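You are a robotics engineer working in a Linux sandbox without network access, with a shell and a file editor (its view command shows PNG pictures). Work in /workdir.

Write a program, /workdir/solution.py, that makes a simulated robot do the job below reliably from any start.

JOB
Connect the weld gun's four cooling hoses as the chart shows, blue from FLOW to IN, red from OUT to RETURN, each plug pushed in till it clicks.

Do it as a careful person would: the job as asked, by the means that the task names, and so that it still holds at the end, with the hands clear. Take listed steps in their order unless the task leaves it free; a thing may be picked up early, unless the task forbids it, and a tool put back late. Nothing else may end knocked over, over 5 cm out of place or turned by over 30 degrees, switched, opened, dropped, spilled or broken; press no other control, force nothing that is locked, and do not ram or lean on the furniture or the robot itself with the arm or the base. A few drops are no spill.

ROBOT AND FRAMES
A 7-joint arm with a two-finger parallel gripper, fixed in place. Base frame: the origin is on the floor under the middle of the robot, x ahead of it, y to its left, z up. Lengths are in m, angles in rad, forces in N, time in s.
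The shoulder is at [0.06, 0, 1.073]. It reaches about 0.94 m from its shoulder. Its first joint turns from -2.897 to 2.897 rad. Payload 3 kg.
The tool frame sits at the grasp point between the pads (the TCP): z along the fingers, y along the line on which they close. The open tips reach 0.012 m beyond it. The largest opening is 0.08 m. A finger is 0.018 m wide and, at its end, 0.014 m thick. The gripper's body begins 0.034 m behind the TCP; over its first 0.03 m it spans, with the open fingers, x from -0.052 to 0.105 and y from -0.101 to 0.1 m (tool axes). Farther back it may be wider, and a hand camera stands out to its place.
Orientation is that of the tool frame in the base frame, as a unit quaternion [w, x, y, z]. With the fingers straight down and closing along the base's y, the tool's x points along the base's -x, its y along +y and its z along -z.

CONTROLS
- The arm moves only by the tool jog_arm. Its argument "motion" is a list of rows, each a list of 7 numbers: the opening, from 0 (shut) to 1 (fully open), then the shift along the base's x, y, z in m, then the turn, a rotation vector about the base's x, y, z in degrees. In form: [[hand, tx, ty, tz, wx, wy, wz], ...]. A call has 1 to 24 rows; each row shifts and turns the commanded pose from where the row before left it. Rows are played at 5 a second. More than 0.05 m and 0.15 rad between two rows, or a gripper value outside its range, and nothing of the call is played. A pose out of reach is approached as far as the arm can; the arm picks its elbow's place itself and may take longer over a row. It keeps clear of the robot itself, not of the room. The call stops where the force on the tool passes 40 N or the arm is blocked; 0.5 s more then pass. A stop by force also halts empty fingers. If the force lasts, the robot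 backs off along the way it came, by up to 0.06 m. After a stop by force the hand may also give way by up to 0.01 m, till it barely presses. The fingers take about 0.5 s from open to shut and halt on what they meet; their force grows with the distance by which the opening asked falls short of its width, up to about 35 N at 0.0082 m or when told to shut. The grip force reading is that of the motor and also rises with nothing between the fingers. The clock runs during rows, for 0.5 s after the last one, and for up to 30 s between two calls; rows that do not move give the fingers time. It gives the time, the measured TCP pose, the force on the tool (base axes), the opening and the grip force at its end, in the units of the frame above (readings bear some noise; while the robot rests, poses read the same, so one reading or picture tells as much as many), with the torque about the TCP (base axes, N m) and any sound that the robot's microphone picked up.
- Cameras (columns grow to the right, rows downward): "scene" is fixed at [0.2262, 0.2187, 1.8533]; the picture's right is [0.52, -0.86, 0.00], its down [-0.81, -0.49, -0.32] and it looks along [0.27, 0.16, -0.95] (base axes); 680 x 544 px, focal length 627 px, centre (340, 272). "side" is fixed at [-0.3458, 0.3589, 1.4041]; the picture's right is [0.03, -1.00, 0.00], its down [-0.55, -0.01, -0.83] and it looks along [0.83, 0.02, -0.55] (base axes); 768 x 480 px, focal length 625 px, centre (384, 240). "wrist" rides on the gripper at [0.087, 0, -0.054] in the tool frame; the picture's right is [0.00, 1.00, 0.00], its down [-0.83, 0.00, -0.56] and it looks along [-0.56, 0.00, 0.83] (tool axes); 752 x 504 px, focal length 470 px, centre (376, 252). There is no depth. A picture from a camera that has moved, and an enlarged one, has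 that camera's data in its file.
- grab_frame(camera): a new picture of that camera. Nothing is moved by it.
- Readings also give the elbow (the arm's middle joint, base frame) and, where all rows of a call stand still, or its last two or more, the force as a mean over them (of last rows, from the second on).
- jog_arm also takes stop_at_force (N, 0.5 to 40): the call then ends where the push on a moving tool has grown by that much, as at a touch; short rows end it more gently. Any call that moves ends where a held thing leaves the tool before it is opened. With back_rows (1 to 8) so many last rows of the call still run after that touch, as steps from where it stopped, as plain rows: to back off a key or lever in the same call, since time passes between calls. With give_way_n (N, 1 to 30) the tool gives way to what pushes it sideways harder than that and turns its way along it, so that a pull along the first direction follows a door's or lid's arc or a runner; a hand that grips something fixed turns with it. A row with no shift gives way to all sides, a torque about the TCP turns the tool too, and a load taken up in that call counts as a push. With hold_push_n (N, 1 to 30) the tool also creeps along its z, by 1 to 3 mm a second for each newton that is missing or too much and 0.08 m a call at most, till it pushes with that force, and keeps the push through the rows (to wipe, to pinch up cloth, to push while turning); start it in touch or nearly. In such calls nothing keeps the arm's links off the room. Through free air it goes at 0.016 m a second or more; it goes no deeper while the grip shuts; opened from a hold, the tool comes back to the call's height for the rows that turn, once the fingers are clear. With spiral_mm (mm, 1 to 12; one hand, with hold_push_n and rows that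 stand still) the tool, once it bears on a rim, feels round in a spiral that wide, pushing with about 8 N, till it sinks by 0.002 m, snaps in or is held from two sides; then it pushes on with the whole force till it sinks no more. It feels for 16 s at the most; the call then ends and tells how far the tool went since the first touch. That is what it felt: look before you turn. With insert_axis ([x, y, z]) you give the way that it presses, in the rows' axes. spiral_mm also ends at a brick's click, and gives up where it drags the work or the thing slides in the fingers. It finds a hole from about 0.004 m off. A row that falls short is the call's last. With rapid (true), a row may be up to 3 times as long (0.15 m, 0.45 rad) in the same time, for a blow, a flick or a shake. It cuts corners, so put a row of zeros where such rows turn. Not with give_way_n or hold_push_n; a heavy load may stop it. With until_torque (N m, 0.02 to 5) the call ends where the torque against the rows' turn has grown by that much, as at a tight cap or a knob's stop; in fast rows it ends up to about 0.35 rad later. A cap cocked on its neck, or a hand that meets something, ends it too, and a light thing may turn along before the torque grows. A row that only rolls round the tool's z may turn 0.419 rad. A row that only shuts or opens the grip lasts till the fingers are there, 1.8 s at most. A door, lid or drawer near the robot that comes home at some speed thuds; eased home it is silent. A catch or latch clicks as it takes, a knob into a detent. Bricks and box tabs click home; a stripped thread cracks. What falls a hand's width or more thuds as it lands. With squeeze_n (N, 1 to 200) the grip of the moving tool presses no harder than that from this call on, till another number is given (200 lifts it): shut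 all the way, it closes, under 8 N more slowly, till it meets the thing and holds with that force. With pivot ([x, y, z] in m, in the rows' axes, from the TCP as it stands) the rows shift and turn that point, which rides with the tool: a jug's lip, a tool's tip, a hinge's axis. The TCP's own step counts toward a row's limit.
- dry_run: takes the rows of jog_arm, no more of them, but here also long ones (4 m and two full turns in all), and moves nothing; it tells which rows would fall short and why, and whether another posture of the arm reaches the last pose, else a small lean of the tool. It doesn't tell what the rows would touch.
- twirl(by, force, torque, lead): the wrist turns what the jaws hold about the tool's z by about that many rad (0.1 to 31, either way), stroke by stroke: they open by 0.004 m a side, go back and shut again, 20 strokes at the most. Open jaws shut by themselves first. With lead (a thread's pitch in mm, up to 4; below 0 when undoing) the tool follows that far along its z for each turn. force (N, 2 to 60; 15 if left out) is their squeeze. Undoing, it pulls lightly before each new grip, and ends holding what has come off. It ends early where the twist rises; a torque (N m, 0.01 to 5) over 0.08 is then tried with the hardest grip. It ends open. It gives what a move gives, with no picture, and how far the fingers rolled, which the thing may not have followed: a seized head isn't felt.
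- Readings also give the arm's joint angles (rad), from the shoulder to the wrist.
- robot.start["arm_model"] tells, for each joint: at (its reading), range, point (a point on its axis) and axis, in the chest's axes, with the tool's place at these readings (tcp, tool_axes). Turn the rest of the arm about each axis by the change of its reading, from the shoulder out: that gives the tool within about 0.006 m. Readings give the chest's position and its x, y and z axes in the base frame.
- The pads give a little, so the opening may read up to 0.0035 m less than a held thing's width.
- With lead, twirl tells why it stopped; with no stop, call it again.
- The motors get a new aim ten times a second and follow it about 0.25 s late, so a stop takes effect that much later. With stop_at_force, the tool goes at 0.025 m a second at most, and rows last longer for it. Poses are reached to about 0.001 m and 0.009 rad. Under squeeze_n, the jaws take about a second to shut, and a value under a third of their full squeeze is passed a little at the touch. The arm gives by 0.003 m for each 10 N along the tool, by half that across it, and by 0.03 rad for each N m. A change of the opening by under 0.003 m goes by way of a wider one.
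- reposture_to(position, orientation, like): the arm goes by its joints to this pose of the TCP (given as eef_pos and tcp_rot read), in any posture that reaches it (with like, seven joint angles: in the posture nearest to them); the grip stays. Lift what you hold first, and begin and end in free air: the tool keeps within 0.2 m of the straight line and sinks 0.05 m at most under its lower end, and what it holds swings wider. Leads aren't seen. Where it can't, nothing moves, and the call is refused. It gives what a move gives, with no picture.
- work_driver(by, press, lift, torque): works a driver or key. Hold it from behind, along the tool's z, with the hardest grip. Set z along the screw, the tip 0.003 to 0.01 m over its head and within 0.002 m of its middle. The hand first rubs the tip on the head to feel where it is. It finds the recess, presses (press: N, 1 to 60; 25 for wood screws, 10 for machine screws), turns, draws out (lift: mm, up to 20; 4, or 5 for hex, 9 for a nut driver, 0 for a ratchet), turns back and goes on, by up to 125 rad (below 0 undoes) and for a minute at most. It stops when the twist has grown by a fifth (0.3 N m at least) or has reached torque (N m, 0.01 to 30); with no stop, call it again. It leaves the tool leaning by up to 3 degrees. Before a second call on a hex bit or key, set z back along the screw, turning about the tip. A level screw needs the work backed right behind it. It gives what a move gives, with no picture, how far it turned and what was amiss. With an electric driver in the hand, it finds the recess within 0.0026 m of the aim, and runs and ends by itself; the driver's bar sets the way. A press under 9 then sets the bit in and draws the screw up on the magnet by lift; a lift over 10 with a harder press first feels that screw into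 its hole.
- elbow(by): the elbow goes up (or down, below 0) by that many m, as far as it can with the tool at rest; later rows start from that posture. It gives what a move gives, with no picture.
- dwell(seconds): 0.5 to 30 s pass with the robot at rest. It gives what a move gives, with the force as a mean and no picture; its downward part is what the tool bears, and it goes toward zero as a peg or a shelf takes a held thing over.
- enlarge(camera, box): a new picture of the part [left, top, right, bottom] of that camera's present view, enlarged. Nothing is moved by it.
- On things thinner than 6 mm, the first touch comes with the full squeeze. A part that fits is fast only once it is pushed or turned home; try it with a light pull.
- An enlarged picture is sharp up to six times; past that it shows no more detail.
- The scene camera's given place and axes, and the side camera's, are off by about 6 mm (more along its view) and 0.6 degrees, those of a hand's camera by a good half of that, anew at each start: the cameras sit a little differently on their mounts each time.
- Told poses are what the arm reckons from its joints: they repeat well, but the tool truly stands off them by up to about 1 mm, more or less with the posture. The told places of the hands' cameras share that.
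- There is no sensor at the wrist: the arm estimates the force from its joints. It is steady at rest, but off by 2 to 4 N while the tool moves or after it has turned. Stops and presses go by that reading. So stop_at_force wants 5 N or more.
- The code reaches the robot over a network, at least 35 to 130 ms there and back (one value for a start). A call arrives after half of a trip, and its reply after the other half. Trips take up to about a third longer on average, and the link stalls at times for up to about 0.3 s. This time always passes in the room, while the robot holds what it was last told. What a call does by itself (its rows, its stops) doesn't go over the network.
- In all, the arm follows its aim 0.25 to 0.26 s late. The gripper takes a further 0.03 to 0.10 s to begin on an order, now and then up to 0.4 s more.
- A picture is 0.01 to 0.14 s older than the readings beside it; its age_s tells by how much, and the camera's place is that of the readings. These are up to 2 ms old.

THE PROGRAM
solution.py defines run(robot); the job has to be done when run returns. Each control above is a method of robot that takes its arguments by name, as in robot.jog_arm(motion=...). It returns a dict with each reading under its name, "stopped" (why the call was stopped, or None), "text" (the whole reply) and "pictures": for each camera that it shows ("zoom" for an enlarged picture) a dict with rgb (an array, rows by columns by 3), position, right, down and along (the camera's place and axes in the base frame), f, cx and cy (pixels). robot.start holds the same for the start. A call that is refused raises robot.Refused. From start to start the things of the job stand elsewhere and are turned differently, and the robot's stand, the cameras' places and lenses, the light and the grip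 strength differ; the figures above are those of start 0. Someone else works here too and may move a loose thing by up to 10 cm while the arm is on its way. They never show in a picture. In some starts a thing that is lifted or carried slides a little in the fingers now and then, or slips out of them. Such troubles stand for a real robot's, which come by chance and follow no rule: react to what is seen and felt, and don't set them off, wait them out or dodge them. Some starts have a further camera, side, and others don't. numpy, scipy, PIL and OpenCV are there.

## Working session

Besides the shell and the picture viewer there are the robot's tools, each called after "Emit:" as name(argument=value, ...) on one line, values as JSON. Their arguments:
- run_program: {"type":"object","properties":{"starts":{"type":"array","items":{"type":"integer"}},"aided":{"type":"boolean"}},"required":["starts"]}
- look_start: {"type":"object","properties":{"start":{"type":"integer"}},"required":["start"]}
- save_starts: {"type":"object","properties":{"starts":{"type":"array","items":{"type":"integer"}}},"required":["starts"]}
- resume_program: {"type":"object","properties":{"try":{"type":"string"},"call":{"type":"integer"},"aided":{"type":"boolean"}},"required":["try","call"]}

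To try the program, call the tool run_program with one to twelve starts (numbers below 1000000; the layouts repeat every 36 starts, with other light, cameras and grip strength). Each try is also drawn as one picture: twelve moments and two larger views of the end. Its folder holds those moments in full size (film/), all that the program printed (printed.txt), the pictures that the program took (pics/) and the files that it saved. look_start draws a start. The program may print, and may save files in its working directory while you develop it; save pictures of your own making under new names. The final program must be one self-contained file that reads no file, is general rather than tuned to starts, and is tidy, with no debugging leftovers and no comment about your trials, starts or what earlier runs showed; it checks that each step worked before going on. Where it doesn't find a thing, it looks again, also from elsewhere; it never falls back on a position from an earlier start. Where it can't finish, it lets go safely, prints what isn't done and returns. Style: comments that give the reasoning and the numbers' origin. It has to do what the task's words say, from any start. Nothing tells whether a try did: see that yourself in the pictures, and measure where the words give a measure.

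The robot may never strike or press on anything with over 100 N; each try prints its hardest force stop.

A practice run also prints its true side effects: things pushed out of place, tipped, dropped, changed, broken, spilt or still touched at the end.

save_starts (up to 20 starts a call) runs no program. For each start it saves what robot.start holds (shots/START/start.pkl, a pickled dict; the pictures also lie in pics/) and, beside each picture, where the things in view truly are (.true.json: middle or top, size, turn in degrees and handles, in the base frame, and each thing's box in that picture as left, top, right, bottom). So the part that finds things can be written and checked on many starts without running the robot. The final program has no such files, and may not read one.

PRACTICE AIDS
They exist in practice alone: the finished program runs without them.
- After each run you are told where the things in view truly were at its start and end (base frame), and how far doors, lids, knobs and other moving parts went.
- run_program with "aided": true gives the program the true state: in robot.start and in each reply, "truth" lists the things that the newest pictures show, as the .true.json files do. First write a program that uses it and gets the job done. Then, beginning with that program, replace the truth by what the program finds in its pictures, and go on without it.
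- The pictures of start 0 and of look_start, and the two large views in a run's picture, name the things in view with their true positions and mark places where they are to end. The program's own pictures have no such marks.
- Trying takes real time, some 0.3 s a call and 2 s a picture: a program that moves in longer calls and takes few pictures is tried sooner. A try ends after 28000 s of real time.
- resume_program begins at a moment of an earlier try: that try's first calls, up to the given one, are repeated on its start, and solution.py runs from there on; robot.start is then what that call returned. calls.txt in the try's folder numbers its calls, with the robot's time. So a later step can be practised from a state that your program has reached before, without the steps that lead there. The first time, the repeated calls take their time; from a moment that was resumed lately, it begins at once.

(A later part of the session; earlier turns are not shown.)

```bash
cd /workdir && cp dev/bak/final2.py solution.py && cmp solution.py runs/062_start864034/solution.py && echo "identical to the file tried in run 062" && python3 -c "import solution" && grep -c "def run(robot)" solution.py && grep -n "truth\|pickle\|DEV\|open(" solution.py; tail -11 solution.py
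```

```text
identical to the file tried in run 062
1


def run(robot):
    job = Job(robot)
    try:
        job.work()
    except SETBACKS as trouble:
        print("giving up:", trouble)
    left = ["%s hose %s - %s" % hose for hose in CHART if not job.clicked.issuperset(hose[1:])]
    left += ["the plug in %s may not be home" % name for name, home in job.pressed.items() if not home]
    print("not done: " + "; ".join(left) if left else "all four hoses are connected")
```

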